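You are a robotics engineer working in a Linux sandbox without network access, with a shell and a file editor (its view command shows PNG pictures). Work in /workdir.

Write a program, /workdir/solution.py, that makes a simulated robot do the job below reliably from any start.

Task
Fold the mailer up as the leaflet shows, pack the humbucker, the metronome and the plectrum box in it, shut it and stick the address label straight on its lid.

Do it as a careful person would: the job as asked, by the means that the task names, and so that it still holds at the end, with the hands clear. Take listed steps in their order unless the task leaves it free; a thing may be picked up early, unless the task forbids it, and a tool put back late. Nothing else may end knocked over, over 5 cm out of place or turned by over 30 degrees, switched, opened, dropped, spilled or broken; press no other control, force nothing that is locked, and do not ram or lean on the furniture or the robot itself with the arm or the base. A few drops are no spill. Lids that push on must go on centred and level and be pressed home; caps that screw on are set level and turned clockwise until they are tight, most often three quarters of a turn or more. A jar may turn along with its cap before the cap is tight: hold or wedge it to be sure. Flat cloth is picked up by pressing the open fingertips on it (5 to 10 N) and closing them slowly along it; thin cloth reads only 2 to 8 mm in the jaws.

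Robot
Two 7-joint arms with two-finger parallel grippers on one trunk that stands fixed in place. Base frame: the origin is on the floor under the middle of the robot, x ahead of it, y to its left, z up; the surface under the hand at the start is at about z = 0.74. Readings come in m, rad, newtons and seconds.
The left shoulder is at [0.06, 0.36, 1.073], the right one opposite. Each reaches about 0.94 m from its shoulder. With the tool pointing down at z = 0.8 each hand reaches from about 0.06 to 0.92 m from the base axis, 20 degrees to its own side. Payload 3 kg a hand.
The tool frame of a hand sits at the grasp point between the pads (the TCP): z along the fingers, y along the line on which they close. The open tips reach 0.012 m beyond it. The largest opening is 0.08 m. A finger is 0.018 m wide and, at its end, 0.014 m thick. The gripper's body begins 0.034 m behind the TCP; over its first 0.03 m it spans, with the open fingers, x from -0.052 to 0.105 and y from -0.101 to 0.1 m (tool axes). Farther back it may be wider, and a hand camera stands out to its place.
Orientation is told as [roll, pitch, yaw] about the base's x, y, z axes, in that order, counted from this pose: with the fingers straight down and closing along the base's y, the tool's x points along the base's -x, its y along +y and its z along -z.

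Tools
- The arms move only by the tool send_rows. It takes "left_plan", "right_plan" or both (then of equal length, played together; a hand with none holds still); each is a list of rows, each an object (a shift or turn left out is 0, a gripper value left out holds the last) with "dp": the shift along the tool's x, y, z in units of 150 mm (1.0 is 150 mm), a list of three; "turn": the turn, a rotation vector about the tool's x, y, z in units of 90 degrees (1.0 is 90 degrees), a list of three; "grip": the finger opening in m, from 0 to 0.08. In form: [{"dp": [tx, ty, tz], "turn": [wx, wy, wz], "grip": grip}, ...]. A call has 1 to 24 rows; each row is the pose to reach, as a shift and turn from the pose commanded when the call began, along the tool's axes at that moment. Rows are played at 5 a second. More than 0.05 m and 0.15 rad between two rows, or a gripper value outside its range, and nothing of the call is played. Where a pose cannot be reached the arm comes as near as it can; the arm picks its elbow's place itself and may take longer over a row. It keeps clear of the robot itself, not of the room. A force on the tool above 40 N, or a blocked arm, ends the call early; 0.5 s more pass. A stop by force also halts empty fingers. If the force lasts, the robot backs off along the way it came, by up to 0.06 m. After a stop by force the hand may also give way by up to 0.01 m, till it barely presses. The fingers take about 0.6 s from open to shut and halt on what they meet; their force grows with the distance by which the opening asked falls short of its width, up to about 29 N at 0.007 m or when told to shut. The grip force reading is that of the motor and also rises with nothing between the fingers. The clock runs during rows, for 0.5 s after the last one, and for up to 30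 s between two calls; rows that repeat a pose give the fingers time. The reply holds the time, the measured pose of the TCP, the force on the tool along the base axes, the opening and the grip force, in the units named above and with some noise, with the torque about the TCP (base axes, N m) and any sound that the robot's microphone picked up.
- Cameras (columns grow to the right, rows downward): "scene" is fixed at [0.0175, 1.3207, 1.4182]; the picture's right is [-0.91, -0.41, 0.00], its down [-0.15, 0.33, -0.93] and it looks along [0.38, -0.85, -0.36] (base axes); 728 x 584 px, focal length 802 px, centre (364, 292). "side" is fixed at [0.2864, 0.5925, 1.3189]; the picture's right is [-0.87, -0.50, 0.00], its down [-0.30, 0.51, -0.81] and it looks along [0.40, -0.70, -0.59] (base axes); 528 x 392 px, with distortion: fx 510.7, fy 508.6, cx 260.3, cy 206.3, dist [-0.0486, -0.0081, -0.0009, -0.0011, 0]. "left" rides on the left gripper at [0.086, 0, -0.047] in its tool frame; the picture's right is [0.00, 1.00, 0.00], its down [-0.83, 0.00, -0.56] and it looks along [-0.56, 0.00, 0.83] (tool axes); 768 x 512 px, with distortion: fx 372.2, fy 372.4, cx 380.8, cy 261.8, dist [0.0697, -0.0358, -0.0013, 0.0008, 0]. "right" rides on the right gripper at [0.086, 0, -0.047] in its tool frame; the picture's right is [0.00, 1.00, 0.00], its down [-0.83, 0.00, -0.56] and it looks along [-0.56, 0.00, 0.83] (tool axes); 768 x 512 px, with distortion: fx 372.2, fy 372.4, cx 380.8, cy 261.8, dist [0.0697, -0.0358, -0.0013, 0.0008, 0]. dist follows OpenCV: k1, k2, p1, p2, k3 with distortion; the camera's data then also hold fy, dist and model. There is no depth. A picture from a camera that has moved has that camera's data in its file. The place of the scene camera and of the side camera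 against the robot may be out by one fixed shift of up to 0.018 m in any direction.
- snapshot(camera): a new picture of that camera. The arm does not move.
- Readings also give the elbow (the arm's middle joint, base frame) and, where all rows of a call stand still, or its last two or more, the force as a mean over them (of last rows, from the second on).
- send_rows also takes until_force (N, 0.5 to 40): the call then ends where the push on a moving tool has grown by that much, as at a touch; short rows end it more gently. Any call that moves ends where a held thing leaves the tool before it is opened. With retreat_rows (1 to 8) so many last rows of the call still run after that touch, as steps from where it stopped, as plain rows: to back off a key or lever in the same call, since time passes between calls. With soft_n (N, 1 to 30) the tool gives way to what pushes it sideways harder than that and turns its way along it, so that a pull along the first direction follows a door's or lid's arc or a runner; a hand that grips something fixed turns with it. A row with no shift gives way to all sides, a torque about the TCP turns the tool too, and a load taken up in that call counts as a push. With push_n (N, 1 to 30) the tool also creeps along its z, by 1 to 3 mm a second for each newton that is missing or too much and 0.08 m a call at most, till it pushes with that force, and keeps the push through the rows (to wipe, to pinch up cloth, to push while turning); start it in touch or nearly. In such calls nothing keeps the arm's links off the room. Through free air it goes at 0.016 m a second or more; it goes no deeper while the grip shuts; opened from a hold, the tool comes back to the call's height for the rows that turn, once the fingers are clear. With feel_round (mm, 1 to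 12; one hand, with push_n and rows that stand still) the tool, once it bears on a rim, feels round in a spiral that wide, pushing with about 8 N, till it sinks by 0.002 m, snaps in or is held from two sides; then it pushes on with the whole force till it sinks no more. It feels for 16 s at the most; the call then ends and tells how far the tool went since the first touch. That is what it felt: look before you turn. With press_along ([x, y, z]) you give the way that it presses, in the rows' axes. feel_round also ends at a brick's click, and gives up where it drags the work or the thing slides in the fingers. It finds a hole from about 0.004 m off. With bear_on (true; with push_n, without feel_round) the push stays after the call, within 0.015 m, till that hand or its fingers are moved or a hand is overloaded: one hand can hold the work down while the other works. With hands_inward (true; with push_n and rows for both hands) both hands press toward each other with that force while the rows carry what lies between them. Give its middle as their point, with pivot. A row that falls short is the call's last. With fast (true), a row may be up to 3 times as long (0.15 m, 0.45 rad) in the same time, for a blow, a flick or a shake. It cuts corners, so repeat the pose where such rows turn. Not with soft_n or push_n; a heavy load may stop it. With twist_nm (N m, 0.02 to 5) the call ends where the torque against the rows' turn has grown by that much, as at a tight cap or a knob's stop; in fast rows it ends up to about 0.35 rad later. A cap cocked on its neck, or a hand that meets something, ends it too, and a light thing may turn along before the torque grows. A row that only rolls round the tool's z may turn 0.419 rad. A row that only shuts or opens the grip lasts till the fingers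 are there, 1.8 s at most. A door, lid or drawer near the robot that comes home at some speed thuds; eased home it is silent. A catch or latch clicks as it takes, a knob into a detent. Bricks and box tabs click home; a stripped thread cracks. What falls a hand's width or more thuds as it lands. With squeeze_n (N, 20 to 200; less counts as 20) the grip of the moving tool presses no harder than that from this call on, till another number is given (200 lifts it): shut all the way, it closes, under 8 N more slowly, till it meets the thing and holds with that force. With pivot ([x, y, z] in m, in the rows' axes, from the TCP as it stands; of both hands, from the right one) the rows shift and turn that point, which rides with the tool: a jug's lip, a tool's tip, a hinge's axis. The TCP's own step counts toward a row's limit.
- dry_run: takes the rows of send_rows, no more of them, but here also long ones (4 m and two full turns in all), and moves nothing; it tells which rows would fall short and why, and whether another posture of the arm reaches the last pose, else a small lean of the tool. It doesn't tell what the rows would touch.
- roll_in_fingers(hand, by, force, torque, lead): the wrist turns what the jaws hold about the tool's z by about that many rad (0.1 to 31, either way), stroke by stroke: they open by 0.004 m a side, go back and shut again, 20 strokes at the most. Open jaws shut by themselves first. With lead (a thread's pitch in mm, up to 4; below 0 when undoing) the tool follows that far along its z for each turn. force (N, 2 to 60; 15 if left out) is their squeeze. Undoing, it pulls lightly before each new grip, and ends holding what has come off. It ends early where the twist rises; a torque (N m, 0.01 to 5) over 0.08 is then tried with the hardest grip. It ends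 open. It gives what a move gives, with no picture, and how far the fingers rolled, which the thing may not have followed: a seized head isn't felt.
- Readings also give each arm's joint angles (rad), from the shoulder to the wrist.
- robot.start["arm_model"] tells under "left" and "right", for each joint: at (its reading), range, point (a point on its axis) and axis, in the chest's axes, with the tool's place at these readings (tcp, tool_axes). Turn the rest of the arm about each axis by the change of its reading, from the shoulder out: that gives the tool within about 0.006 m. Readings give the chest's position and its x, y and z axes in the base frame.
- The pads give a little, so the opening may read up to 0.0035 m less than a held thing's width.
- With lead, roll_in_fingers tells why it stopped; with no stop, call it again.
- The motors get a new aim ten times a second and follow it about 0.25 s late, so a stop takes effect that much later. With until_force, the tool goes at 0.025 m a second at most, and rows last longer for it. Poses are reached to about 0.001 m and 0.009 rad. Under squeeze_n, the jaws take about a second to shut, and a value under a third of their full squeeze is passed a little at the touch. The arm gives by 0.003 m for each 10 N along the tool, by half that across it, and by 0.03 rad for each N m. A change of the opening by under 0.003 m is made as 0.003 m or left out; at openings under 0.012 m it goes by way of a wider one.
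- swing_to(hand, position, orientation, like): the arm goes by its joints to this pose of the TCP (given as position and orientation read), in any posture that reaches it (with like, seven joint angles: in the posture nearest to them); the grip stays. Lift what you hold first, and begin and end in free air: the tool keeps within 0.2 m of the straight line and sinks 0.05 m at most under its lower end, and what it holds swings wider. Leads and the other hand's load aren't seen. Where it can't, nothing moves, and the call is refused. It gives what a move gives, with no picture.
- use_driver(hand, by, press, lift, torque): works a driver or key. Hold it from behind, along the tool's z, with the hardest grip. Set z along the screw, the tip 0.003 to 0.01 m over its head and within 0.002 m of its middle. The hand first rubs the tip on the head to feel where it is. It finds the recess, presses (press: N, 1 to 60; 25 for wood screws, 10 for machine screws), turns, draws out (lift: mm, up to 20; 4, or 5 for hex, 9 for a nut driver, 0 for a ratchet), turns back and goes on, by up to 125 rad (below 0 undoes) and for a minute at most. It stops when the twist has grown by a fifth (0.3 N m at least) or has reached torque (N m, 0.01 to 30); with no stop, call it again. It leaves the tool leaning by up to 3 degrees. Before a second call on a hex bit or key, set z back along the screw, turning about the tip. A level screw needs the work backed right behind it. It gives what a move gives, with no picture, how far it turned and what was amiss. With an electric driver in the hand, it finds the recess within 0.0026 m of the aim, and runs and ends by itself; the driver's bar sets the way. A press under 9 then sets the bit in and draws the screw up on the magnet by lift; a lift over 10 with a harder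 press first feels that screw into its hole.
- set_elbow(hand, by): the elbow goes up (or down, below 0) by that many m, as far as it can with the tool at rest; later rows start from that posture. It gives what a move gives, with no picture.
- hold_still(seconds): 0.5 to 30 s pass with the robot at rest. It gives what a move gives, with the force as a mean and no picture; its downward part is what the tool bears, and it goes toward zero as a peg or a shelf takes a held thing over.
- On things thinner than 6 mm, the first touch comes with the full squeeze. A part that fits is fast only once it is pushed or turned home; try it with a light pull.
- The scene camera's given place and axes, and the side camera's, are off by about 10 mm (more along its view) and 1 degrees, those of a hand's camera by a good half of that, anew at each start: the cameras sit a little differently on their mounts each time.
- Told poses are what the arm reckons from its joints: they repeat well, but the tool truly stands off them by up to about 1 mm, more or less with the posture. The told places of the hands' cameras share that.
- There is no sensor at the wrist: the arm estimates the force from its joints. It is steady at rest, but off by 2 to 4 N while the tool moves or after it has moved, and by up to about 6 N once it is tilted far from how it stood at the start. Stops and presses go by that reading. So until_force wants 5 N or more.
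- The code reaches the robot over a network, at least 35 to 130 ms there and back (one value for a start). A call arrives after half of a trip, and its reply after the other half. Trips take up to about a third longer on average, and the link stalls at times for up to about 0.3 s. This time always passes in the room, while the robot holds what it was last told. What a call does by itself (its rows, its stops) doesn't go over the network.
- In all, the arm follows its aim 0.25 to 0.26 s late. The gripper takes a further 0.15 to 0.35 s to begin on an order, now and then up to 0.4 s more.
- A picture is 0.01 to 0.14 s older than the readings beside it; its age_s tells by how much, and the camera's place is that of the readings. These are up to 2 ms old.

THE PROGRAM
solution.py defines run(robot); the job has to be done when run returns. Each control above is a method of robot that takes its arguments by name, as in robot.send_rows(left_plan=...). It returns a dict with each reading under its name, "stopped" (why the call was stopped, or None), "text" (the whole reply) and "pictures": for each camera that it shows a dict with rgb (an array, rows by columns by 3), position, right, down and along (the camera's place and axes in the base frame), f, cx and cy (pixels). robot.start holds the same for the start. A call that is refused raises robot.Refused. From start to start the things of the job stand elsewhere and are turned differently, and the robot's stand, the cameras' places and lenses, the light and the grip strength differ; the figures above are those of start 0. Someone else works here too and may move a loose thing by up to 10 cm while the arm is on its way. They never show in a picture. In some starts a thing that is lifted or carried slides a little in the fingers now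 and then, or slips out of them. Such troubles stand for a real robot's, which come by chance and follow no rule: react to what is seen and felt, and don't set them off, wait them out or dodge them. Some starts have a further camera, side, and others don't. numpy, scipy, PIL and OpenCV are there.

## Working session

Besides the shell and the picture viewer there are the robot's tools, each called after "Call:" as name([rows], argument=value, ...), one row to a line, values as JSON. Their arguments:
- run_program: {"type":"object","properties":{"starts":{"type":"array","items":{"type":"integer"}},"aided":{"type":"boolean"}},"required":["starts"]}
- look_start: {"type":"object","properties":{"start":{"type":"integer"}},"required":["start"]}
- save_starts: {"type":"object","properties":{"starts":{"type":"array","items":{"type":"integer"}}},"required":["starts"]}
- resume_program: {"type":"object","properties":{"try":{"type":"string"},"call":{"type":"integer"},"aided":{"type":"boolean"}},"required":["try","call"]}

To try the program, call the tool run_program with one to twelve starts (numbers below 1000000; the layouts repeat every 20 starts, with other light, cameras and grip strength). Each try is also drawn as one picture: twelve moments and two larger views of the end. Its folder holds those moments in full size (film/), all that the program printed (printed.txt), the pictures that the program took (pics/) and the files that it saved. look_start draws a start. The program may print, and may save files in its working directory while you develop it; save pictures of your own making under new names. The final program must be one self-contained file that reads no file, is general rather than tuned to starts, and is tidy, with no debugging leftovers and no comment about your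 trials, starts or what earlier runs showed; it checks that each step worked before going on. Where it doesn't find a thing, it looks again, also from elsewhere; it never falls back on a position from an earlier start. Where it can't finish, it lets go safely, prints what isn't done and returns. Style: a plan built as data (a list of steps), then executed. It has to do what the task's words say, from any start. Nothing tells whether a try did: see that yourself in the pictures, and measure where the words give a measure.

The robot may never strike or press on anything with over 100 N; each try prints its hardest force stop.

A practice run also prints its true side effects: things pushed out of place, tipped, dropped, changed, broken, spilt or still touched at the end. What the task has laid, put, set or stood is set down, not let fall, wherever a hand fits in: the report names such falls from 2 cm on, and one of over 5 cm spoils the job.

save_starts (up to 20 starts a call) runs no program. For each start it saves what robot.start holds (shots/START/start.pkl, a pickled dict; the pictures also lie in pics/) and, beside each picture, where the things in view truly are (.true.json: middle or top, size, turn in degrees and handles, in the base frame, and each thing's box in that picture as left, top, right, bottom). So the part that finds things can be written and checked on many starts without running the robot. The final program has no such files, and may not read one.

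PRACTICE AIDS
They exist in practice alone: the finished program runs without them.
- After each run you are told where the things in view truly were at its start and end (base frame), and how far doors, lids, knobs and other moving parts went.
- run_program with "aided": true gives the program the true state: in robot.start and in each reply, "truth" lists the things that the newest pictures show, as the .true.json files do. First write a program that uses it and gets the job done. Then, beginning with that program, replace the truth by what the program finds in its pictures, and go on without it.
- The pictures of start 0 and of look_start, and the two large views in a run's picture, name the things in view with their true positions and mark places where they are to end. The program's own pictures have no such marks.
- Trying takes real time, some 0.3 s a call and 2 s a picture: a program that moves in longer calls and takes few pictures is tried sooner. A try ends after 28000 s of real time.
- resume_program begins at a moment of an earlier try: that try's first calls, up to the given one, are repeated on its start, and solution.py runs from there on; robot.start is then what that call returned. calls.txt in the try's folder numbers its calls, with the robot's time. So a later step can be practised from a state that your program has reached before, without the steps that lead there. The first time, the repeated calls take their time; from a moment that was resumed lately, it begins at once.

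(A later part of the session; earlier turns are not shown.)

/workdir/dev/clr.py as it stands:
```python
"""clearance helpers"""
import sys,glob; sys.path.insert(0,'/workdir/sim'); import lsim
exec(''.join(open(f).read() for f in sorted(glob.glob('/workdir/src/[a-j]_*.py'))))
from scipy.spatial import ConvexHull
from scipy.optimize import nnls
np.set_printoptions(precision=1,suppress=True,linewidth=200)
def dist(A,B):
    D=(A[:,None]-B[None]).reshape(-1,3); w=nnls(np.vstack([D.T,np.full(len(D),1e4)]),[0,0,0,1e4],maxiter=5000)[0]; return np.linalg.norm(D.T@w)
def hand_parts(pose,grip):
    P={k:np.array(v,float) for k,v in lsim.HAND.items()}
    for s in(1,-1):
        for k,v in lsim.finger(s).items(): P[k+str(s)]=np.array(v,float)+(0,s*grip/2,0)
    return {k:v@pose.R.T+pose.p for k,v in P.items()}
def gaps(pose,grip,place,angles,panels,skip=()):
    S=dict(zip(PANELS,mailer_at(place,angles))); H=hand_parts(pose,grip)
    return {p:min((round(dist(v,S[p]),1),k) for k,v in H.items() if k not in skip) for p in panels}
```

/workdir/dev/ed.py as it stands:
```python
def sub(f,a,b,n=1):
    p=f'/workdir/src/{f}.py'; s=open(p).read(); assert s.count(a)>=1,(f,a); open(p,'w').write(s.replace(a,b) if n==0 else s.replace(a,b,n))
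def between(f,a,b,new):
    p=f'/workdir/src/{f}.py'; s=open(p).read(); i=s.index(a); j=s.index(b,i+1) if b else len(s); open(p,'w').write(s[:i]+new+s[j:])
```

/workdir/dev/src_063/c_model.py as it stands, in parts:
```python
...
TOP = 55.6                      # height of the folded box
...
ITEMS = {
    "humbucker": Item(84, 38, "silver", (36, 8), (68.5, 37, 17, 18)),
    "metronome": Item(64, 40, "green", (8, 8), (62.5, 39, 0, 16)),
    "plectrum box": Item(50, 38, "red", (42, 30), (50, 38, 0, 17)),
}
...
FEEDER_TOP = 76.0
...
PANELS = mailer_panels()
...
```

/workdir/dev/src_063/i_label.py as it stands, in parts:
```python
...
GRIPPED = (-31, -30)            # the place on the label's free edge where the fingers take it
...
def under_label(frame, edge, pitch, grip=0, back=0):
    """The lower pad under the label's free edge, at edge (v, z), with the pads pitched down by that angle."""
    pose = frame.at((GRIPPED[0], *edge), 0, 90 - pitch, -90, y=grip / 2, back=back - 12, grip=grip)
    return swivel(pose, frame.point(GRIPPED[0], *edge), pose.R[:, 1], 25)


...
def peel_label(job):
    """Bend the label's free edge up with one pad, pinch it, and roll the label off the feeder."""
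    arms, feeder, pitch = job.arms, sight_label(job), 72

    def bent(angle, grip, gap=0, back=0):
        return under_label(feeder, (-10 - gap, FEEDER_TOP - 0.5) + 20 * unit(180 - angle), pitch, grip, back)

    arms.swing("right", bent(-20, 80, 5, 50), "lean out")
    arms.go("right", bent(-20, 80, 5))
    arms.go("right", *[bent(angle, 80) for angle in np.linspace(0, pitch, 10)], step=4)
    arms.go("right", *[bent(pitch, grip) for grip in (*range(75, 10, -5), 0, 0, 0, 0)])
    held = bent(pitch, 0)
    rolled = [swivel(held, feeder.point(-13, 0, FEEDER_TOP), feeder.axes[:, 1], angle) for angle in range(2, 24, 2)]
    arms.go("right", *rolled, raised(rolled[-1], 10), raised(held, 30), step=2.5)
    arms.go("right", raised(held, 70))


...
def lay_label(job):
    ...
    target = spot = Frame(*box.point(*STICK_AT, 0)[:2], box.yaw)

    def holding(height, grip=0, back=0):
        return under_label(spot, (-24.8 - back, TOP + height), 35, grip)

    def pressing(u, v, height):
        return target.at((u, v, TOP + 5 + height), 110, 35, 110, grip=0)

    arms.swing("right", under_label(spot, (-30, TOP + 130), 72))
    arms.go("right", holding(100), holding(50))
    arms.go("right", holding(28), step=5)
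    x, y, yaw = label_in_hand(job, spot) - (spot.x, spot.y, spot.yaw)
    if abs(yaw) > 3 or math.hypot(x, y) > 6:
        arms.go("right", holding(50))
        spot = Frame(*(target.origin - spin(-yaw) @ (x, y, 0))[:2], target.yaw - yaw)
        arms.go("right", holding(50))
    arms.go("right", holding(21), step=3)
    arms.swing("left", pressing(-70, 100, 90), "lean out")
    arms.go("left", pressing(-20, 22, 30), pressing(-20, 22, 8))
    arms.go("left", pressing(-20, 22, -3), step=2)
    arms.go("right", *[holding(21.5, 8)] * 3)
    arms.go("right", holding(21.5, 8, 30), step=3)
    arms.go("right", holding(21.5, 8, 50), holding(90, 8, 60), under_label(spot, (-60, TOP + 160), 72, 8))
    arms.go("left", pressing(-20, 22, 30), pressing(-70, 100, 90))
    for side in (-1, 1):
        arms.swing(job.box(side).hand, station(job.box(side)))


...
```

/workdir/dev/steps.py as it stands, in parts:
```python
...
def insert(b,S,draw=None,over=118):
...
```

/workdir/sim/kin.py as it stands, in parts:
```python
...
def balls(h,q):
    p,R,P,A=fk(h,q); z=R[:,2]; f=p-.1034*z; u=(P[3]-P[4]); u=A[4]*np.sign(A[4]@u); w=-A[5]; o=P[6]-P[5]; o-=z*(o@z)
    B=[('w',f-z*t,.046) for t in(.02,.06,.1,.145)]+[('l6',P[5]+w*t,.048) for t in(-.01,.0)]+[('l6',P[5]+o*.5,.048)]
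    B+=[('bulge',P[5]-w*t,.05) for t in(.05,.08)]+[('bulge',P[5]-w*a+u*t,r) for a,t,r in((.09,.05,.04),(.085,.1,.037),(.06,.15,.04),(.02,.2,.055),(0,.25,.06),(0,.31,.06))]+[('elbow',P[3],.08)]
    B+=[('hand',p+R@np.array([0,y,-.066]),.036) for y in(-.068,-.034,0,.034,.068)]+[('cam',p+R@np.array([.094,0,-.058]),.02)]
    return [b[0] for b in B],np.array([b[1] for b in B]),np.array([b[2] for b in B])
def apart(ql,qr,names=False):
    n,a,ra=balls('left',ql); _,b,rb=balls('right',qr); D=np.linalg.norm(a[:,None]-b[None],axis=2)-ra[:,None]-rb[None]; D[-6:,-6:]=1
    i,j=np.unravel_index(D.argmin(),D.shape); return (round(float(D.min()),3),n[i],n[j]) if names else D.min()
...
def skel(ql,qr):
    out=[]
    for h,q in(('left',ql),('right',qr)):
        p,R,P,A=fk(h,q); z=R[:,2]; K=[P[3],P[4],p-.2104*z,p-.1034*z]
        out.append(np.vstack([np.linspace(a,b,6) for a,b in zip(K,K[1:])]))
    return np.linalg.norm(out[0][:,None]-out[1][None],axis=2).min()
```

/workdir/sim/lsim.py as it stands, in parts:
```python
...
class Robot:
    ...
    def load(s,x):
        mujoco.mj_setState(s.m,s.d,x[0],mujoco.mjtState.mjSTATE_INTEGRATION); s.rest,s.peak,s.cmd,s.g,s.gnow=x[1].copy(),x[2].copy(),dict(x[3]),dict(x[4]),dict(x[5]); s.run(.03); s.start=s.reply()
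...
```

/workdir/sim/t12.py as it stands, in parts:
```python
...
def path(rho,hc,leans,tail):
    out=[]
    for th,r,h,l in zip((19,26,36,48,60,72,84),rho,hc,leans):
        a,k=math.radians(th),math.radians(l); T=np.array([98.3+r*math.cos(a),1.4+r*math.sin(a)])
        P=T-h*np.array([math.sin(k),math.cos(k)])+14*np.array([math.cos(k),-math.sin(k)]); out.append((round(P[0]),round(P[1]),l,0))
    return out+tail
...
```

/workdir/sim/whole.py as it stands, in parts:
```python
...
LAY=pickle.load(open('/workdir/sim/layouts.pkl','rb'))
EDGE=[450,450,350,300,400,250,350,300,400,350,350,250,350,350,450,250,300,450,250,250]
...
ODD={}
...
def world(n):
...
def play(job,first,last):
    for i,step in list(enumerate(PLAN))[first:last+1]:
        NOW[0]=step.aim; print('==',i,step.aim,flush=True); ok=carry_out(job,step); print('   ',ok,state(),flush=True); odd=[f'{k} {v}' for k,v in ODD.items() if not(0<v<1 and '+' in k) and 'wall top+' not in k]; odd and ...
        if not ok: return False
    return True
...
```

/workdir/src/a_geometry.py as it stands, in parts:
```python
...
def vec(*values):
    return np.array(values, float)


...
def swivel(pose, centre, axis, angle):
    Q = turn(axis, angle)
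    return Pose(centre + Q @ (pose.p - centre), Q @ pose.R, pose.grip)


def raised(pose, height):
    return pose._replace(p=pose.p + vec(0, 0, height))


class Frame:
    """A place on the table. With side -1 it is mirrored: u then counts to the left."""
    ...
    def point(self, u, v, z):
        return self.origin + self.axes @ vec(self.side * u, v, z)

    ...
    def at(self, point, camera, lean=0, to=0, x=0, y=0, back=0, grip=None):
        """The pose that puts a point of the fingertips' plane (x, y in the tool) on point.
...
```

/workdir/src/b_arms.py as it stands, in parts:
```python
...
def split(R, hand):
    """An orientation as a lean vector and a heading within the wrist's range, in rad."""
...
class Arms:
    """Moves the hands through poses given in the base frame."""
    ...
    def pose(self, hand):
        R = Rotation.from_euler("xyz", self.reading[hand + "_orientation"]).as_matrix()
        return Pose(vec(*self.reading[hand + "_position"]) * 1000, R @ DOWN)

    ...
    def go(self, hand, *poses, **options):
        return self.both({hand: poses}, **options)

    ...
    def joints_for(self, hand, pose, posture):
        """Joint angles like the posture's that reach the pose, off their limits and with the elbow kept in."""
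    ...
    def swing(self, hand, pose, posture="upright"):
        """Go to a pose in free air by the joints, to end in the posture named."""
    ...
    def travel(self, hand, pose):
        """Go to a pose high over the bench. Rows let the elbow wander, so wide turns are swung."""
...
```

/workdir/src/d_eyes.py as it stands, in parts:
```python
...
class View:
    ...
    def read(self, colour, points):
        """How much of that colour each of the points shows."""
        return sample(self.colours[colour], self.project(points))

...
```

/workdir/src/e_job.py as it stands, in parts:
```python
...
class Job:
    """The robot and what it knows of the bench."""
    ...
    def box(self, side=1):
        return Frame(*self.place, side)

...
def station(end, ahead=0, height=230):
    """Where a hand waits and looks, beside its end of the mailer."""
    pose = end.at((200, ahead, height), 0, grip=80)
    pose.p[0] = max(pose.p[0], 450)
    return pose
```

```bash
cd /workdir; cat > /tmp/t.py <<'E'
exec(open('/workdir/dev/clr.py').read()); import kin,pickle
class A(Arms):
    def __init__(s): s.robot=type('R',(),{'start':{'arm_model':kin._st['arm_model']}})
a=A(); LAY=pickle.load(open('/workdir/sim/layouts.pkl','rb'))
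np.set_printoptions(precision=2)
def q(h,pose,post):
    j=a.joints_for(h,pose,post); p,R,P,_=kin.fk(h,j); return j,np.linalg.norm(p*1000-pose.p).round(1),(P[[3,5]]*1000).round()
spot=Frame(510,43,-90)
for nm,h,p,post in(('hi','right',under_label(spot,(-30,TOP+130),72),'upright'),('hold','right',under_label(spot,(-24.8,TOP+21),35),'upright'),('hold','right',under_label(spot,(-24.8,TOP+21),35),'lean back'),
  ('press','left',spot.at((-20,22,TOP+5),110,35,110),'lean out'),('press','left',spot.at((-20,22,TOP+5),135,35,135),'lean out')):
    j,e,P=q(h,p,post); print(nm,post,j,e,P.tolist(),p.p.round(),p.R[:,2])
for n in range(20):
    F=Frame(*LAY[n]['address label']); p=under_label(F,(-30,FEEDER_TOP),72,80); j,e,P=q('right',p,'lean out'); print(n,np.round(LAY[n]['address label']),j,e,P.tolist())
E
python3 /tmp/t.py
```

```text
hi upright [ 1.32  0.48 -0.44  1.86 -0.35  1.05 -0.38] 0.0 [[146.0, -163.0, 1319.0], [380.0, 87.0, 1127.0]] [480.  74. 926.] [ 0.28 -0.42 -0.86]
hold upright [ 1.7   0.86 -0.75  1.96 -0.76  0.73  0.43] 0.0 [[81.0, -76.0, 1233.0], [325.0, 89.0, 974.0]] [485.  74. 817.] [ 0.74 -0.42 -0.52]
hold lean back [ 0.57  0.76  0.52  1.9  -1.53  1.36  0.69] 0.0 [[265.0, -180.0, 1252.0], [340.0, 100.0, 986.0]] [485.  74. 817.] [ 0.74 -0.42 -0.52]
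press lean out [ 1.03  0.84 -0.71  1.74  0.9   1.43 -2.89] 0.0 [[248.0, 151.0, 1238.0], [577.0, 102.0, 1029.0]] [538.  65. 810.] [-0.54 -0.2  -0.82]
press lean out [ 1.1   0.78 -0.78  1.92  1.15  1.3  -2.68] 0.0 [[231.0, 152.0, 1257.0], [547.0, 134.0, 1025.0]] [537.  68. 810.] [-0.41 -0.41 -0.82]
0 [ 628. -329. -107.] [ 1.31  1.07 -1.1   2.07  0.67  0.64 -1.31] 0.1 [[208.0, -94.0, 1192.0], [529.0, -196.0, 990.0]]
1 [ 647. -330. -109.] [ 1.32  1.25 -1.19  1.96  0.86  0.79 -1.39] 0.0 [[211.0, -79.0, 1145.0], [554.0, -188.0, 987.0]]
2 [ 676. -323.  -82.] [ 1.3   1.16 -1.1   2.03  1.05  0.49 -1.96] 0.0 [[211.0, -86.0, 1166.0], [533.0, -193.0, 968.0]]
3 [ 454. -343.  -96.] [ 1.87  1.07 -1.2   2.64  1.22  0.5  -1.77] 0.0 [[48.0, -59.0, 1199.0], [339.0, -196.0, 973.0]]
4 [ 523. -366. -119.] [ 1.49  1.   -1.18  2.37  0.72  0.63 -1.2 ] 0.1 [[159.0, -85.0, 1218.0], [451.0, -223.0, 994.0]]
5 [ 362. -435. -105.] [ 1.08  0.49 -0.67  2.59  2.35 -0.33 -3.15] 0.0 [[202.0, -203.0, 1322.0], [376.0, -234.0, 972.0]]
6 [ 483. -409.  -61.] [ 1.63  0.94 -1.17  2.64  2.09  0.39 -3.33] 0.0 [[120.0, -82.0, 1234.0], [368.0, -248.0, 977.0]]
7 [ 581. -386.  -61.] [ 1.11  0.69 -0.8   2.32  1.82  0.03 -3.31] 0.0 [[222.0, -167.0, 1281.0], [464.0, -226.0, 976.0]]
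8 [ 493. -454.  -56.] [ 1.64  1.3  -1.26  2.68  2.16  0.79 -3.37] 0.0 [[115.0, -44.0, 1134.0], [367.0, -302.0, 978.0]]
9 [ 631. -321.  -90.] [ 1.38  1.09 -1.1   2.15  0.92  0.49 -1.74] 0.0 [[187.0, -81.0, 1185.0], [500.0, -189.0, 974.0]]
10 [ 629. -360.  -70.] [ 1.29  0.97 -1.    2.23  1.36  0.27 -2.54] 0.0 [[205.0, -105.0, 1216.0], [483.0, -217.0, 962.0]]
11 [ 543. -342. -123.] [ 1.44  0.99 -1.15  2.26  0.61  0.71 -1.04] 0.0 [[173.0, -91.0, 1219.0], [478.0, -206.0, 1001.0]]
12 [ 587. -417.  -60.] [ 1.22  0.83 -0.99  2.33  1.87  0.23 -3.33] 0.0 [[216.0, -136.0, 1252.0], [469.0, -258.0, 977.0]]
13 [ 588. -298. -106.] [ 1.48  1.09 -1.15  2.17  0.76  0.66 -1.32] 0.0 [[162.0, -73.0, 1190.0], [486.0, -166.0, 989.0]]
14 [ 591. -385. -107.] [ 1.35  1.09 -1.14  2.22  0.85  0.57 -1.51] 0.0 [[198.0, -88.0, 1190.0], [496.0, -237.0, 982.0]]
15 [ 421. -349. -103.] [ 1.96  1.1  -1.23  2.71  1.2   0.58 -1.63] 0.0 [[21.0, -58.0, 1191.0], [319.0, -199.0, 978.0]]
16 [ 423. -272.  -91.] [ 2.12  1.1  -1.22  2.67  1.17  0.57 -1.63] 0.0 [[-27.0, -69.0, 1192.0], [292.0, -147.0, 978.0]]
17 [ 607. -364. -114.] [ 1.34  1.18 -1.18  2.1   0.83  0.73 -1.35] 0.0 [[203.0, -81.0, 1166.0], [526.0, -217.0, 988.0]]
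18 [ 423. -335.  -93.] [ 2.    1.05 -1.2   2.73  1.28  0.48 -1.81] 0.0 [[10.0, -65.0, 1203.0], [302.0, -191.0, 972.0]]
19 [ 371. -398.  -79.] [ 1.66  0.61 -1.02  2.75  2.35 -0.03 -3.3 ] 0.0 [[111.0, -139.0, 1308.0], [309.0, -209.0, 976.0]]
```

```bash
cd /workdir; cat > sim/lab.py <<'E'
"""label steps alone in the replica: lab.py layouts..."""
import sys; exec(open('/workdir/sim/whole.py').read().split("if __name__")[0])
def closed(n,site=(510,60,-90)):
    LAY[n]=dict(LAY[n],mailer=(max(site[0],EDGE[n]+70),*site[1:]),**{k:(800,300+60*i,0) for i,k in enumerate(ITEMS)})
    R=lsim.Robot; rest={k:90 for k in PANELS}
    class Closed(R):
        def __init__(s,*a,**k): R.__init__(s,*a,rest=rest,**k)
    lsim.Robot=Closed; world(n); lsim.Robot=R
    job=Job(r); job.place=vec(*LAY[n]['mailer']); job.label=vec(*LAY[n]['address label']); job.angles=dict(rest); job.edge=EDGE[n]
    for side in(-1,1): job.arms.swing(job.box(side).hand,station(job.box(side)))
    return job
if __name__=='__main__':
  for n in map(int,sys.argv[1:]):
    job=closed(n); ODD.clear()
    if len(sys.argv)==2:
        c=Arms.call
        def call(s,control,**a):
            out=c(s,control,**a); print(control,[f.name for f in traceback.extract_stack() if f.filename=='<string>'][-4:-1],np.round(r.J['left'],2).tolist(),np.round(r.J['right'],2).tolist(),round(kin.skel(r.J['left'],r.J['right']),3),ODD); ODD.clear(); return out
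        Arms.call=call
    print('layout',n); play(job,14,14)
E
python3 sim/lab.py 1 | cut -c1-300 | grep -v hold_still
```

```text
layout 1
== 14 lay the label on the lid
swing_to ['sight_label', 'views_from', 'travel'] [0.5, -0.11, -0.29, 2.44, -0.04, 0.8, -1.33] [0.3, 0.34, -0.27, 1.87, 0.11, 0.95, -0.02] 0.589 {}
send_rows ['travel', 'swing', 'go'] [0.5, -0.11, -0.29, 2.44, -0.04, 0.8, -1.33] [0.3, 0.34, -0.27, 1.86, 0.11, 0.95, -0.02] 0.589 {}
swing_to ['carry_out', 'stick_label', 'peel_label'] [0.5, -0.11, -0.29, 2.44, -0.04, 0.8, -1.33] [1.37, 1.1, -1.2, 2.0, 0.67, 0.78, -1.27] 0.414 {'watch feeder+right:tip-1': 55.5}
send_rows ['peel_label', 'swing', 'go'] [0.5, -0.11, -0.29, 2.44, -0.04, 0.8, -1.33] [1.37, 1.1, -1.2, 2.0, 0.67, 0.79, -1.27] 0.414 {}
send_rows ['stick_label', 'peel_label', 'go'] [0.5, -0.11, -0.29, 2.44, -0.04, 0.8, -1.33] [1.28, 1.15, -1.11, 1.98, 0.72, 0.7, -1.3] 0.421 {}
send_rows ['stick_label', 'peel_label', 'go'] [0.5, -0.11, -0.29, 2.44, -0.04, 0.8, -1.33] [1.25, 1.13, -1.15, 1.94, 0.69, 0.75, -1.31] 0.424 {}
send_rows ['stick_label', 'peel_label', 'go'] [0.5, -0.11, -0.29, 2.44, -0.04, 0.8, -1.33] [1.35, 1.11, -1.15, 2.06, 0.72, 0.7, -1.3] 0.421 {}
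send_rows ['stick_label', 'peel_label', 'go'] [0.5, -0.11, -0.29, 2.44, -0.04, 0.8, -1.33] [1.38, 1.07, -1.2, 2.07, 0.67, 0.74, -1.3] 0.423 {}
send_rows ['stick_label', 'peel_label', 'go'] [0.5, -0.11, -0.29, 2.44, -0.04, 0.8, -1.33] [1.43, 1.03, -1.28, 2.08, 0.63, 0.8, -1.31] 0.427 {}
swing_to ['carry_out', 'stick_label', 'lay_label'] [0.5, -0.11, -0.29, 2.44, -0.04, 0.8, -1.33] [1.31, 0.5, -0.44, 1.84, -0.34, 1.05, -0.4] 0.132 {'watch apart': 0.132}
send_rows ['lay_label', 'swing', 'go'] [0.5, -0.11, -0.29, 2.44, -0.04, 0.8, -1.33] [1.31, 0.5, -0.44, 1.84, -0.35, 1.05, -0.4] 0.132 {'watch apart': 0.132}
send_rows ['stick_label', 'lay_label', 'go'] [0.5, -0.11, -0.29, 2.44, -0.04, 0.8, -1.33] [1.61, 0.75, -0.67, 1.95, -0.88, 0.8, 0.44] 0.242 {'watch apart': 0.144}
send_rows ['stick_label', 'lay_label', 'go'] [0.5, -0.11, -0.29, 2.44, -0.04, 0.8, -1.33] [1.59, 0.8, -0.66, 1.93, -0.87, 0.78, 0.46] 0.256 {}
send_rows ['stick_label', 'lay_label', 'go'] [0.5, -0.11, -0.29, 2.44, -0.04, 0.8, -1.33] [1.59, 0.82, -0.65, 1.93, -0.87, 0.78, 0.47] 0.26 {}
swing_to ['carry_out', 'stick_label', 'lay_label'] [0.74, 0.81, -0.61, 1.43, 0.71, 1.63, -2.81] [1.59, 0.82, -0.65, 1.93, -0.87, 0.78, 0.47] 0.25 {}
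send_rows ['lay_label', 'swing', 'go'] [0.74, 0.81, -0.61, 1.43, 0.71, 1.63, -2.81] [1.59, 0.82, -0.65, 1.93, -0.87, 0.78, 0.47] 0.25 {}
send_rows ['stick_label', 'lay_label', 'go'] [0.9, 0.78, -0.56, 1.72, 0.79, 1.38, -2.83] [1.59, 0.82, -0.65, 1.93, -0.87, 0.78, 0.47] 0.191 {}
send_rows ['stick_label', 'lay_label', 'go'] [0.89, 0.8, -0.55, 1.71, 0.8, 1.37, -2.84] [1.59, 0.82, -0.65, 1.93, -0.87, 0.78, 0.47] 0.188 {}
send_rows ['stick_label', 'lay_label', 'go'] [0.89, 0.8, -0.55, 1.71, 0.8, 1.37, -2.84] [1.59, 0.81, -0.65, 1.93, -0.87, 0.78, 0.47] 0.184 {'watch apart': 0.184}
send_rows ['stick_label', 'lay_label', 'go'] [0.89, 0.8, -0.55, 1.71, 0.8, 1.37, -2.84] [1.64, 0.78, -0.65, 1.98, -0.87, 0.8, 0.5] 0.198 {}
send_rows ['stick_label', 'lay_label', 'go'] [0.89, 0.8, -0.55, 1.71, 0.8, 1.37, -2.84] [1.41, 0.41, -0.5, 1.89, -0.34, 1.1, -0.39] 0.014 {'watch apart': 0.014}
send_rows ['stick_label', 'lay_label', 'go'] [0.74, 0.81, -0.61, 1.43, 0.71, 1.64, -2.81] [1.41, 0.41, -0.5, 1.89, -0.34, 1.1, -0.39] 0.072 {'watch apart': 0.026}
swing_to ['carry_out', 'stick_label', 'lay_label'] [0.5, -0.11, -0.29, 2.44, -0.04, 0.8, -1.33] [1.41, 0.41, -0.5, 1.89, -0.34, 1.1, -0.39] 0.132 {'watch apart': 0.09}
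send_rows ['lay_label', 'swing', 'go'] [0.5, -0.11, -0.29, 2.44, -0.04, 0.8, -1.32] [1.41, 0.41, -0.5, 1.89, -0.34, 1.1, -0.39] 0.132 {'watch apart': 0.132}
swing_to ['carry_out', 'stick_label', 'lay_label'] [0.5, -0.11, -0.29, 2.44, -0.04, 0.8, -1.32] [0.75, 0.0, -0.3, 2.31, 0.0, 0.83, -1.13] 0.4 {'watch apart': 0.151}
send_rows ['lay_label', 'swing', 'go'] [0.5, -0.11, -0.29, 2.44, -0.04, 0.8, -1.32] [0.75, 0.0, -0.3, 2.31, 0.0, 0.83, -1.13] 0.4 {}
swing_to ['find_label_on_lid', 'views_from', 'travel'] [0.5, -0.11, -0.29, 2.44, -0.04, 0.8, -1.32] [0.94, 0.36, -0.27, 1.89, 0.12, 0.91, 0.62] 0.218 {}
send_rows ['travel', 'swing', 'go'] [0.5, -0.11, -0.29, 2.44, -0.04, 0.8, -1.32] [0.95, 0.36, -0.27, 1.89, 0.12, 0.91, 0.62] 0.218 {}
    True t=50 [520.  60. -90.] fw90 bw91 l92 tf90 lfe90 lbe90 low90 lwt90 liw90 llw90 rfe90 rbe90 row90 rwt90 riw90 rlw90 | [800. 300.   0.] [800.  359.1  -0. ] [800.  398.3  -0. ]
```

```bash
cd /workdir; python3 - <<'E'
exec(open('dev/ed.py').read())
sub('i_label','''    arms.swing("right", bent(-20, 80, 5, 50), "lean out")
    arms.go("right", bent(-20, 80, 5))''','''    arms.swing("right", bent(-20, 80, 5, 120), "lean out")
    arms.go("right", bent(-20, 80, 5, 30), bent(-20, 80, 5))''')
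sub('i_label','''    arms.go("right", raised(held, 70))''','''    arms.go("right", raised(held, 110))''')
sub('i_label','''    arms.swing("right", under_label(spot, (-30, TOP + 130), 72))
    arms.go("right", holding(100), holding(50))''','''    arms.travel("left", job.box(-1).at((300, 60, 250), 0, grip=80))
    arms.swing("right", under_label(spot, (-30, TOP + 130), 50))
    arms.go("right", holding(90), holding(50))''')
sub('i_label','return target.at((u, v, TOP + 5 + height), 110, 35, 110, grip=0)','return target.at((u, v, TOP + 5 + height), 120, 35, 120, grip=0)')
sub('i_label','arms.swing("left", pressing(-70, 100, 90), "lean out")','arms.swing("left", pressing(-90, 90, 100))')
sub('i_label','''    arms.go("right", holding(21.5, 8, 50), holding(90, 8, 60), under_label(spot, (-60, TOP + 160), 72, 8))
    arms.go("left", pressing(-20, 22, 30), pressing(-70, 100, 90))
    for side in (-1, 1):
        arms.swing(job.box(side).hand, station(job.box(side)))
''','''    arms.go("right", holding(21.5, 8, 50))
    arms.go("left", pressing(-20, 22, 30), pressing(-150, 90, 110))
    arms.swing("left", job.box(-1).at((300, 60, 250), 0, grip=80))
    arms.go("right", holding(110, 8, 50))
    arms.swing("right", station(box))
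''')
E
python3 - <<'E'
import sys; sys.path.insert(0,'/workdir/sim'); import kin
print(kin.skel([1.16,0.47,-0.84,2.54,1.46,0.7,-2.52],[1.19,0.56,-0.41,1.96,0.34,0.68,0.58]),kin.apart([1.16,0.47,-0.84,2.54,1.46,0.7,-2.52],[1.19,0.56,-0.41,1.96,0.34,0.68,0.58],True))
E
python3 sim/lab.py 1 | cut -c1-300 | grep -v hold_still | tail -n +12; (python3 sim/lab.py 0 2 3 4 5 6 7 8 9 > /tmp/a.txt &) ; python3 sim/lab.py 10 11 12 13 14 15 16 17 18 19 > /tmp/b.txt; sleep 3; cat /tmp/a.txt /tmp/b.txt | grep -v '==\|True' | cut -c1-300
```

```text
0.19160131818848825 (0.062, 'w', 'hand')
send_rows ['lay_label', 'travel', 'go'] [0.41, 0.0, -0.41, 2.26, 0.0, 0.88, -1.57] [1.45, 0.92, -1.33, 2.08, 0.48, 0.82, -1.25] 0.482 {}
swing_to ['carry_out', 'stick_label', 'lay_label'] [0.41, 0.0, -0.41, 2.26, 0.0, 0.88, -1.57] [1.51, 0.5, -0.59, 1.97, -0.7, 0.91, 0.05] 0.268 {}
send_rows ['lay_label', 'swing', 'go'] [0.41, 0.0, -0.41, 2.26, 0.0, 0.88, -1.57] [1.51, 0.5, -0.59, 1.97, -0.7, 0.91, 0.05] 0.268 {}
send_rows ['stick_label', 'lay_label', 'go'] [0.41, 0.0, -0.41, 2.26, 0.0, 0.88, -1.57] [1.6, 0.75, -0.66, 1.95, -0.89, 0.81, 0.45] 0.345 {}
send_rows ['stick_label', 'lay_label', 'go'] [0.41, 0.0, -0.41, 2.26, 0.0, 0.88, -1.57] [1.58, 0.8, -0.64, 1.93, -0.88, 0.79, 0.47] 0.356 {}
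send_rows ['stick_label', 'lay_label', 'go'] [0.41, 0.0, -0.41, 2.26, 0.0, 0.88, -1.57] [1.58, 0.81, -0.64, 1.93, -0.88, 0.78, 0.48] 0.359 {}
swing_to ['carry_out', 'stick_label', 'lay_label'] [0.33, 0.6, -0.1, 1.62, 0.47, 1.42, -2.57] [1.58, 0.81, -0.64, 1.93, -0.88, 0.78, 0.48] 0.283 {}
send_rows ['lay_label', 'swing', 'go'] [0.33, 0.6, -0.1, 1.62, 0.47, 1.42, -2.57] [1.58, 0.81, -0.64, 1.93, -0.88, 0.78, 0.48] 0.283 {}
send_rows ['stick_label', 'lay_label', 'go'] [0.44, 0.64, -0.03, 1.82, 0.55, 1.14, -2.57] [1.58, 0.81, -0.64, 1.93, -0.88, 0.78, 0.48] 0.185 {}
send_rows ['stick_label', 'lay_label', 'go'] [0.44, 0.66, -0.03, 1.81, 0.56, 1.13, -2.57] [1.58, 0.81, -0.64, 1.93, -0.88, 0.78, 0.48] 0.183 {'watch apart': 0.183}
send_rows ['stick_label', 'lay_label', 'go'] [0.44, 0.66, -0.03, 1.81, 0.56, 1.13, -2.57] [1.58, 0.81, -0.64, 1.93, -0.88, 0.78, 0.47] 0.181 {'watch apart': 0.181}
send_rows ['stick_label', 'lay_label', 'go'] [0.44, 0.66, -0.03, 1.81, 0.56, 1.13, -2.57] [1.63, 0.77, -0.64, 1.98, -0.88, 0.81, 0.51] 0.21 {'watch apart': 0.184}
send_rows ['stick_label', 'lay_label', 'go'] [0.44, 0.66, -0.03, 1.81, 0.56, 1.13, -2.57] [1.67, 0.75, -0.63, 2.01, -0.88, 0.83, 0.53] 0.23 {}
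send_rows ['stick_label', 'lay_label', 'go'] [0.28, 0.55, -0.14, 1.67, 0.44, 1.45, -2.65] [1.67, 0.75, -0.63, 2.01, -0.88, 0.83, 0.53] 0.342 {}
swing_to ['carry_out', 'stick_label', 'lay_label'] [0.3, 0.0, -0.3, 2.26, 0.0, 0.88, -1.57] [1.67, 0.75, -0.63, 2.01, -0.88, 0.83, 0.53] 0.389 {}
send_rows ['lay_label', 'swing', 'go'] [0.3, 0.0, -0.3, 2.26, -0.0, 0.88, -1.57] [1.67, 0.75, -0.63, 2.01, -0.88, 0.83, 0.53] 0.389 {}
send_rows ['stick_label', 'lay_label', 'go'] [0.3, 0.0, -0.3, 2.26, -0.0, 0.88, -1.57] [1.72, 0.54, -0.69, 2.07, -0.91, 0.94, 0.43] 0.328 {}
swing_to ['carry_out', 'stick_label', 'lay_label'] [0.3, 0.0, -0.3, 2.26, -0.0, 0.88, -1.57] [0.75, 0.0, -0.3, 2.31, 0.0, 0.83, -1.13] 0.5 {}
send_rows ['lay_label', 'swing', 'go'] [0.3, 0.0, -0.3, 2.26, -0.0, 0.88, -1.57] [0.75, 0.0, -0.3, 2.31, 0.0, 0.83, -1.13] 0.501 {}
swing_to ['find_label_on_lid', 'views_from', 'travel'] [0.3, 0.0, -0.3, 2.26, -0.0, 0.88, -1.57] [0.94, 0.36, -0.27, 1.89, 0.12, 0.91, 0.62] 0.319 {}
send_rows ['travel', 'swing', 'go'] [0.3, 0.0, -0.3, 2.26, -0.0, 0.88, -1.57] [0.95, 0.36, -0.27, 1.89, 0.12, 0.91, 0.62] 0.319 {}
    True t=51 [520.  60. -90.] fw90 bw91 l92 tf90 lfe90 lbe90 low90 lwt90 liw90 llw90 rfe90 rbe90 row90 rwt90 riw90 rlw90 | [800. 300.   0.] [800.  359.1  -0. ] [800.  398.3  -0. ]
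layout 0
    !! watch apart 0.181
layout 2
    !! watch feeder+right:tip-1 97.3; watch apart 0.181
layout 3
    !! watch feeder+right:body 35.6; watch apart 0.181
layout 4
    !! watch apart 0.181
layout 5
Trouble while trying to lay the label on the lid: swing_to was refused: swing
layout 6
    !! watch right q6 -0.55; watch right reach 0.011; watch right q1 2.84; watch elbow y -0.457; watch apart 0.181
layout 7
    !! watch feeder+right:tip-1 66.0; watch apart 0.181
layout 8
layout 10
    !! watch apart 0.181
layout 11
    !! watch apart 0.181
layout 12
    !! watch elbow y -0.413; watch apart 0.181
layout 13
    !! watch apart 0.181
layout 14
    !! watch apart 0.181
layout 15
    !! watch feeder+right:body 1329.5; watch apart 0.181
layout 16
    !! watch feeder+right:body 255.6; watch apart 0.181
layout 17
    !! watch apart 0.181
layout 18
Trouble while trying to lay the label on the lid: right force passed its limit [-37.6  -2.1 -17.7]
    !! watch feeder+right:body 102.9
layout 19
    !! watch elbow y -0.415; watch right q6 -0.49; watch right q4 2.94; watch right q7 -3.65; watch apart 0.181
```

```bash
cd /workdir; cat /tmp/a.txt | tail -5 | cut -c1-200; cat > /tmp/t.py <<'E'
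exec(open('/workdir/dev/clr.py').read()); import kin,pickle
LAY=pickle.load(open('/workdir/sim/layouts.pkl','rb')); np.set_printoptions(precision=2)
WALL=[.535,.525,.62,.545,.58,.64,.555,.585,.585,.52,.54,.545,.58,.54,.53,.535,.585,.595,.515,.555]
def ul(frame, edge, pitch, grip, back, skew):
    pose = frame.at((GRIPPED[0], *edge), 0, 90 - pitch, -90, y=grip / 2, back=back - 12, grip=grip)
    return swivel(pose, frame.point(GRIPPED[0], *edge), pose.R[:, 1], skew)
lo,hi=kin.M['right']['range'].T; rng=np.random.default_rng(0)
for n in (5,19,8,6,16,18,15,2):
  F=Frame(*LAY[n]['address label'])
  for skew in (0,25,40):
    P=[ul(F,(-34,69),72,80,0,skew),ul(F,(-34,69),72,80,70,skew),ul(F,(-16,95),72,0,0,skew)]; best=[]
    for t in range(40):
        q,e=kin.ik('right',rng.uniform([0,0,-1.6,2,-2.8,-.4,-3.4],[2.6,1.6,1,2.8,2.8,1.2,1]),P[0].p/1000,P[0].R,40)
        if e>1e-3: continue
        m=9;q0=q
        for p in P:
            q,e=kin.ik('right',q0,p.p/1000,p.R,20); m=min(m,np.min(np.minimum(q-lo,hi-q)) if e<1e-3 else -1)
        _,C,r=kin.balls('right',q0); w=(C[:,1]-r).min()+WALL[n]; z=(C[:,2]-r)[:-6].min()
        best.append((min(m,(w)*10,.45)+.1*abs(q0[5]),round(m,2),round(w,3),q0))
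    best.sort(key=lambda b:-b[0]); print(n,np.round(LAY[n]['address label']),skew,*best[0][1:] if best else '')
E
python3 /tmp/t.py
```

```text
    !! watch right q7 -3.65; watch elbow y -0.454; watch apart 0.181
layout 9
== 14 lay the label on the lid
    True t=51 [510.  60. -90.] fw90 bw91 l92 tf90 lfe90 lbe90 low90 lwt90 liw90 llw90 rfe90 rbe90 row90 rwt90 riw90 rlw90 | [800. 300.   0.] [800.  359.1  -0. ] [800.  398.3  -0. ]
    !! watch apart 0.181
5 [ 362. -435. -105.] 0 0.23 0.096 [-1.45  0.18  1.02  2.8  -2.18  0.11  0.39]
5 [ 362. -435. -105.] 25 0.07 0.163 [ 2.18  1.63 -1.12  2.89  1.74  1.07 -1.89]
5 [ 362. -435. -105.] 40 0.16 0.189 [ 2.15  1.57 -1.09  2.81  1.39  0.94 -1.63]
19 [ 371. -398.  -79.] 0 0.13 0.073 [-0.37  0.11  0.45  2.71  2.65 -0.03  1.94]
19 [ 371. -398.  -79.] 25 0.25 0.103 [ 1.52  0.48 -1.37  2.73 -2.46 -0.02  1.02]
19 [ 371. -398.  -79.] 40 0.14 0.128 [ 1.62  0.83 -0.89  2.59  2.66 -0.23 -3.47]
8 [ 493. -454.  -56.] 0 0.14 0.051 [ 1.46  1.59 -1.43  2.65  2.01  1.59 -3.36]
8 [ 493. -454.  -56.] 25 0.31 0.032 [-0.38  0.24  0.13  2.51 -2.5   0.17  0.13]
8 [ 493. -454.  -56.] 40 0.24 0.092 [ 1.73  1.41 -1.1   2.64  2.36  0.52 -3.29]
6 [ 483. -409.  -61.] 0 0.27 0.064 [ 1.58  1.24 -1.39  2.68  1.91  1.22 -3.27]
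6 [ 483. -409.  -61.] 25 0.34 0.063 [ 0.69  0.3  -0.74  2.5  -2.52  0.08  0.53]
6 [ 483. -409.  -61.] 40 0.35 0.109 [ 1.27  0.55 -1.16  2.56 -2.31  0.16  0.62]
16 [ 423. -272.  -91.] 0 0.18 0.23 [ 2.13  1.22 -1.31  2.74  1.88  0.89 -2.25]
16 [ 423. -272.  -91.] 25 0.32 0.084 [-0.82  0.42  1.2   2.65 -1.45  0.91  0.13]
16 [ 423. -272.  -91.] 40 0.41 0.192 [ 0.05  0.26  0.49  2.56 -1.15  0.98  0.08]
18 [ 423. -335.  -93.] 0 0.26 0.045 [ 0.35  0.22 -0.37  2.57 -2.28 -0.08  0.77]
18 [ 423. -335.  -93.] 25 0.21 0.132 [ 2.18  1.52 -1.22  2.71  1.58  0.92 -1.88]
18 [ 423. -335.  -93.] 40 0.32 0.13 [ 0.44  0.18 -0.06  2.65 -1.18  0.82  0.04]
15 [ 421. -349. -103.] 0 0.25 0.063 [ 0.66  0.27 -0.66  2.52 -2.4  -0.13  1.12]
15 [ 421. -349. -103.] 25 0.28 0.143 [ 2.03  1.31 -1.22  2.69  1.37  0.76 -1.69]
15 [ 421. -349. -103.] 40 0.39 0.058 [-0.61  0.37  0.95  2.58 -1.26  1.12  0.16]
2 [ 676. -323.  -82.] 0 0.64 0.213 [ 1.22  1.09 -1.14  2.03  1.57  0.79 -2.51]
2 [ 676. -323.  -82.] 25 0.91 0.182 [-0.07  0.57  0.23  2.02 -1.22  0.59 -0.48]
2 [ 676. -323.  -82.] 40 1.0 0.201 [-0.01  0.62  0.27  1.95 -1.33  0.91 -0.34]/workdir/sim/kin.py:24: RuntimeWarning: divide by zero encountered in scalar divide
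  q=np.clip(q+dq*min(1,.3/np.abs(dq).max()),lo,hi)
```

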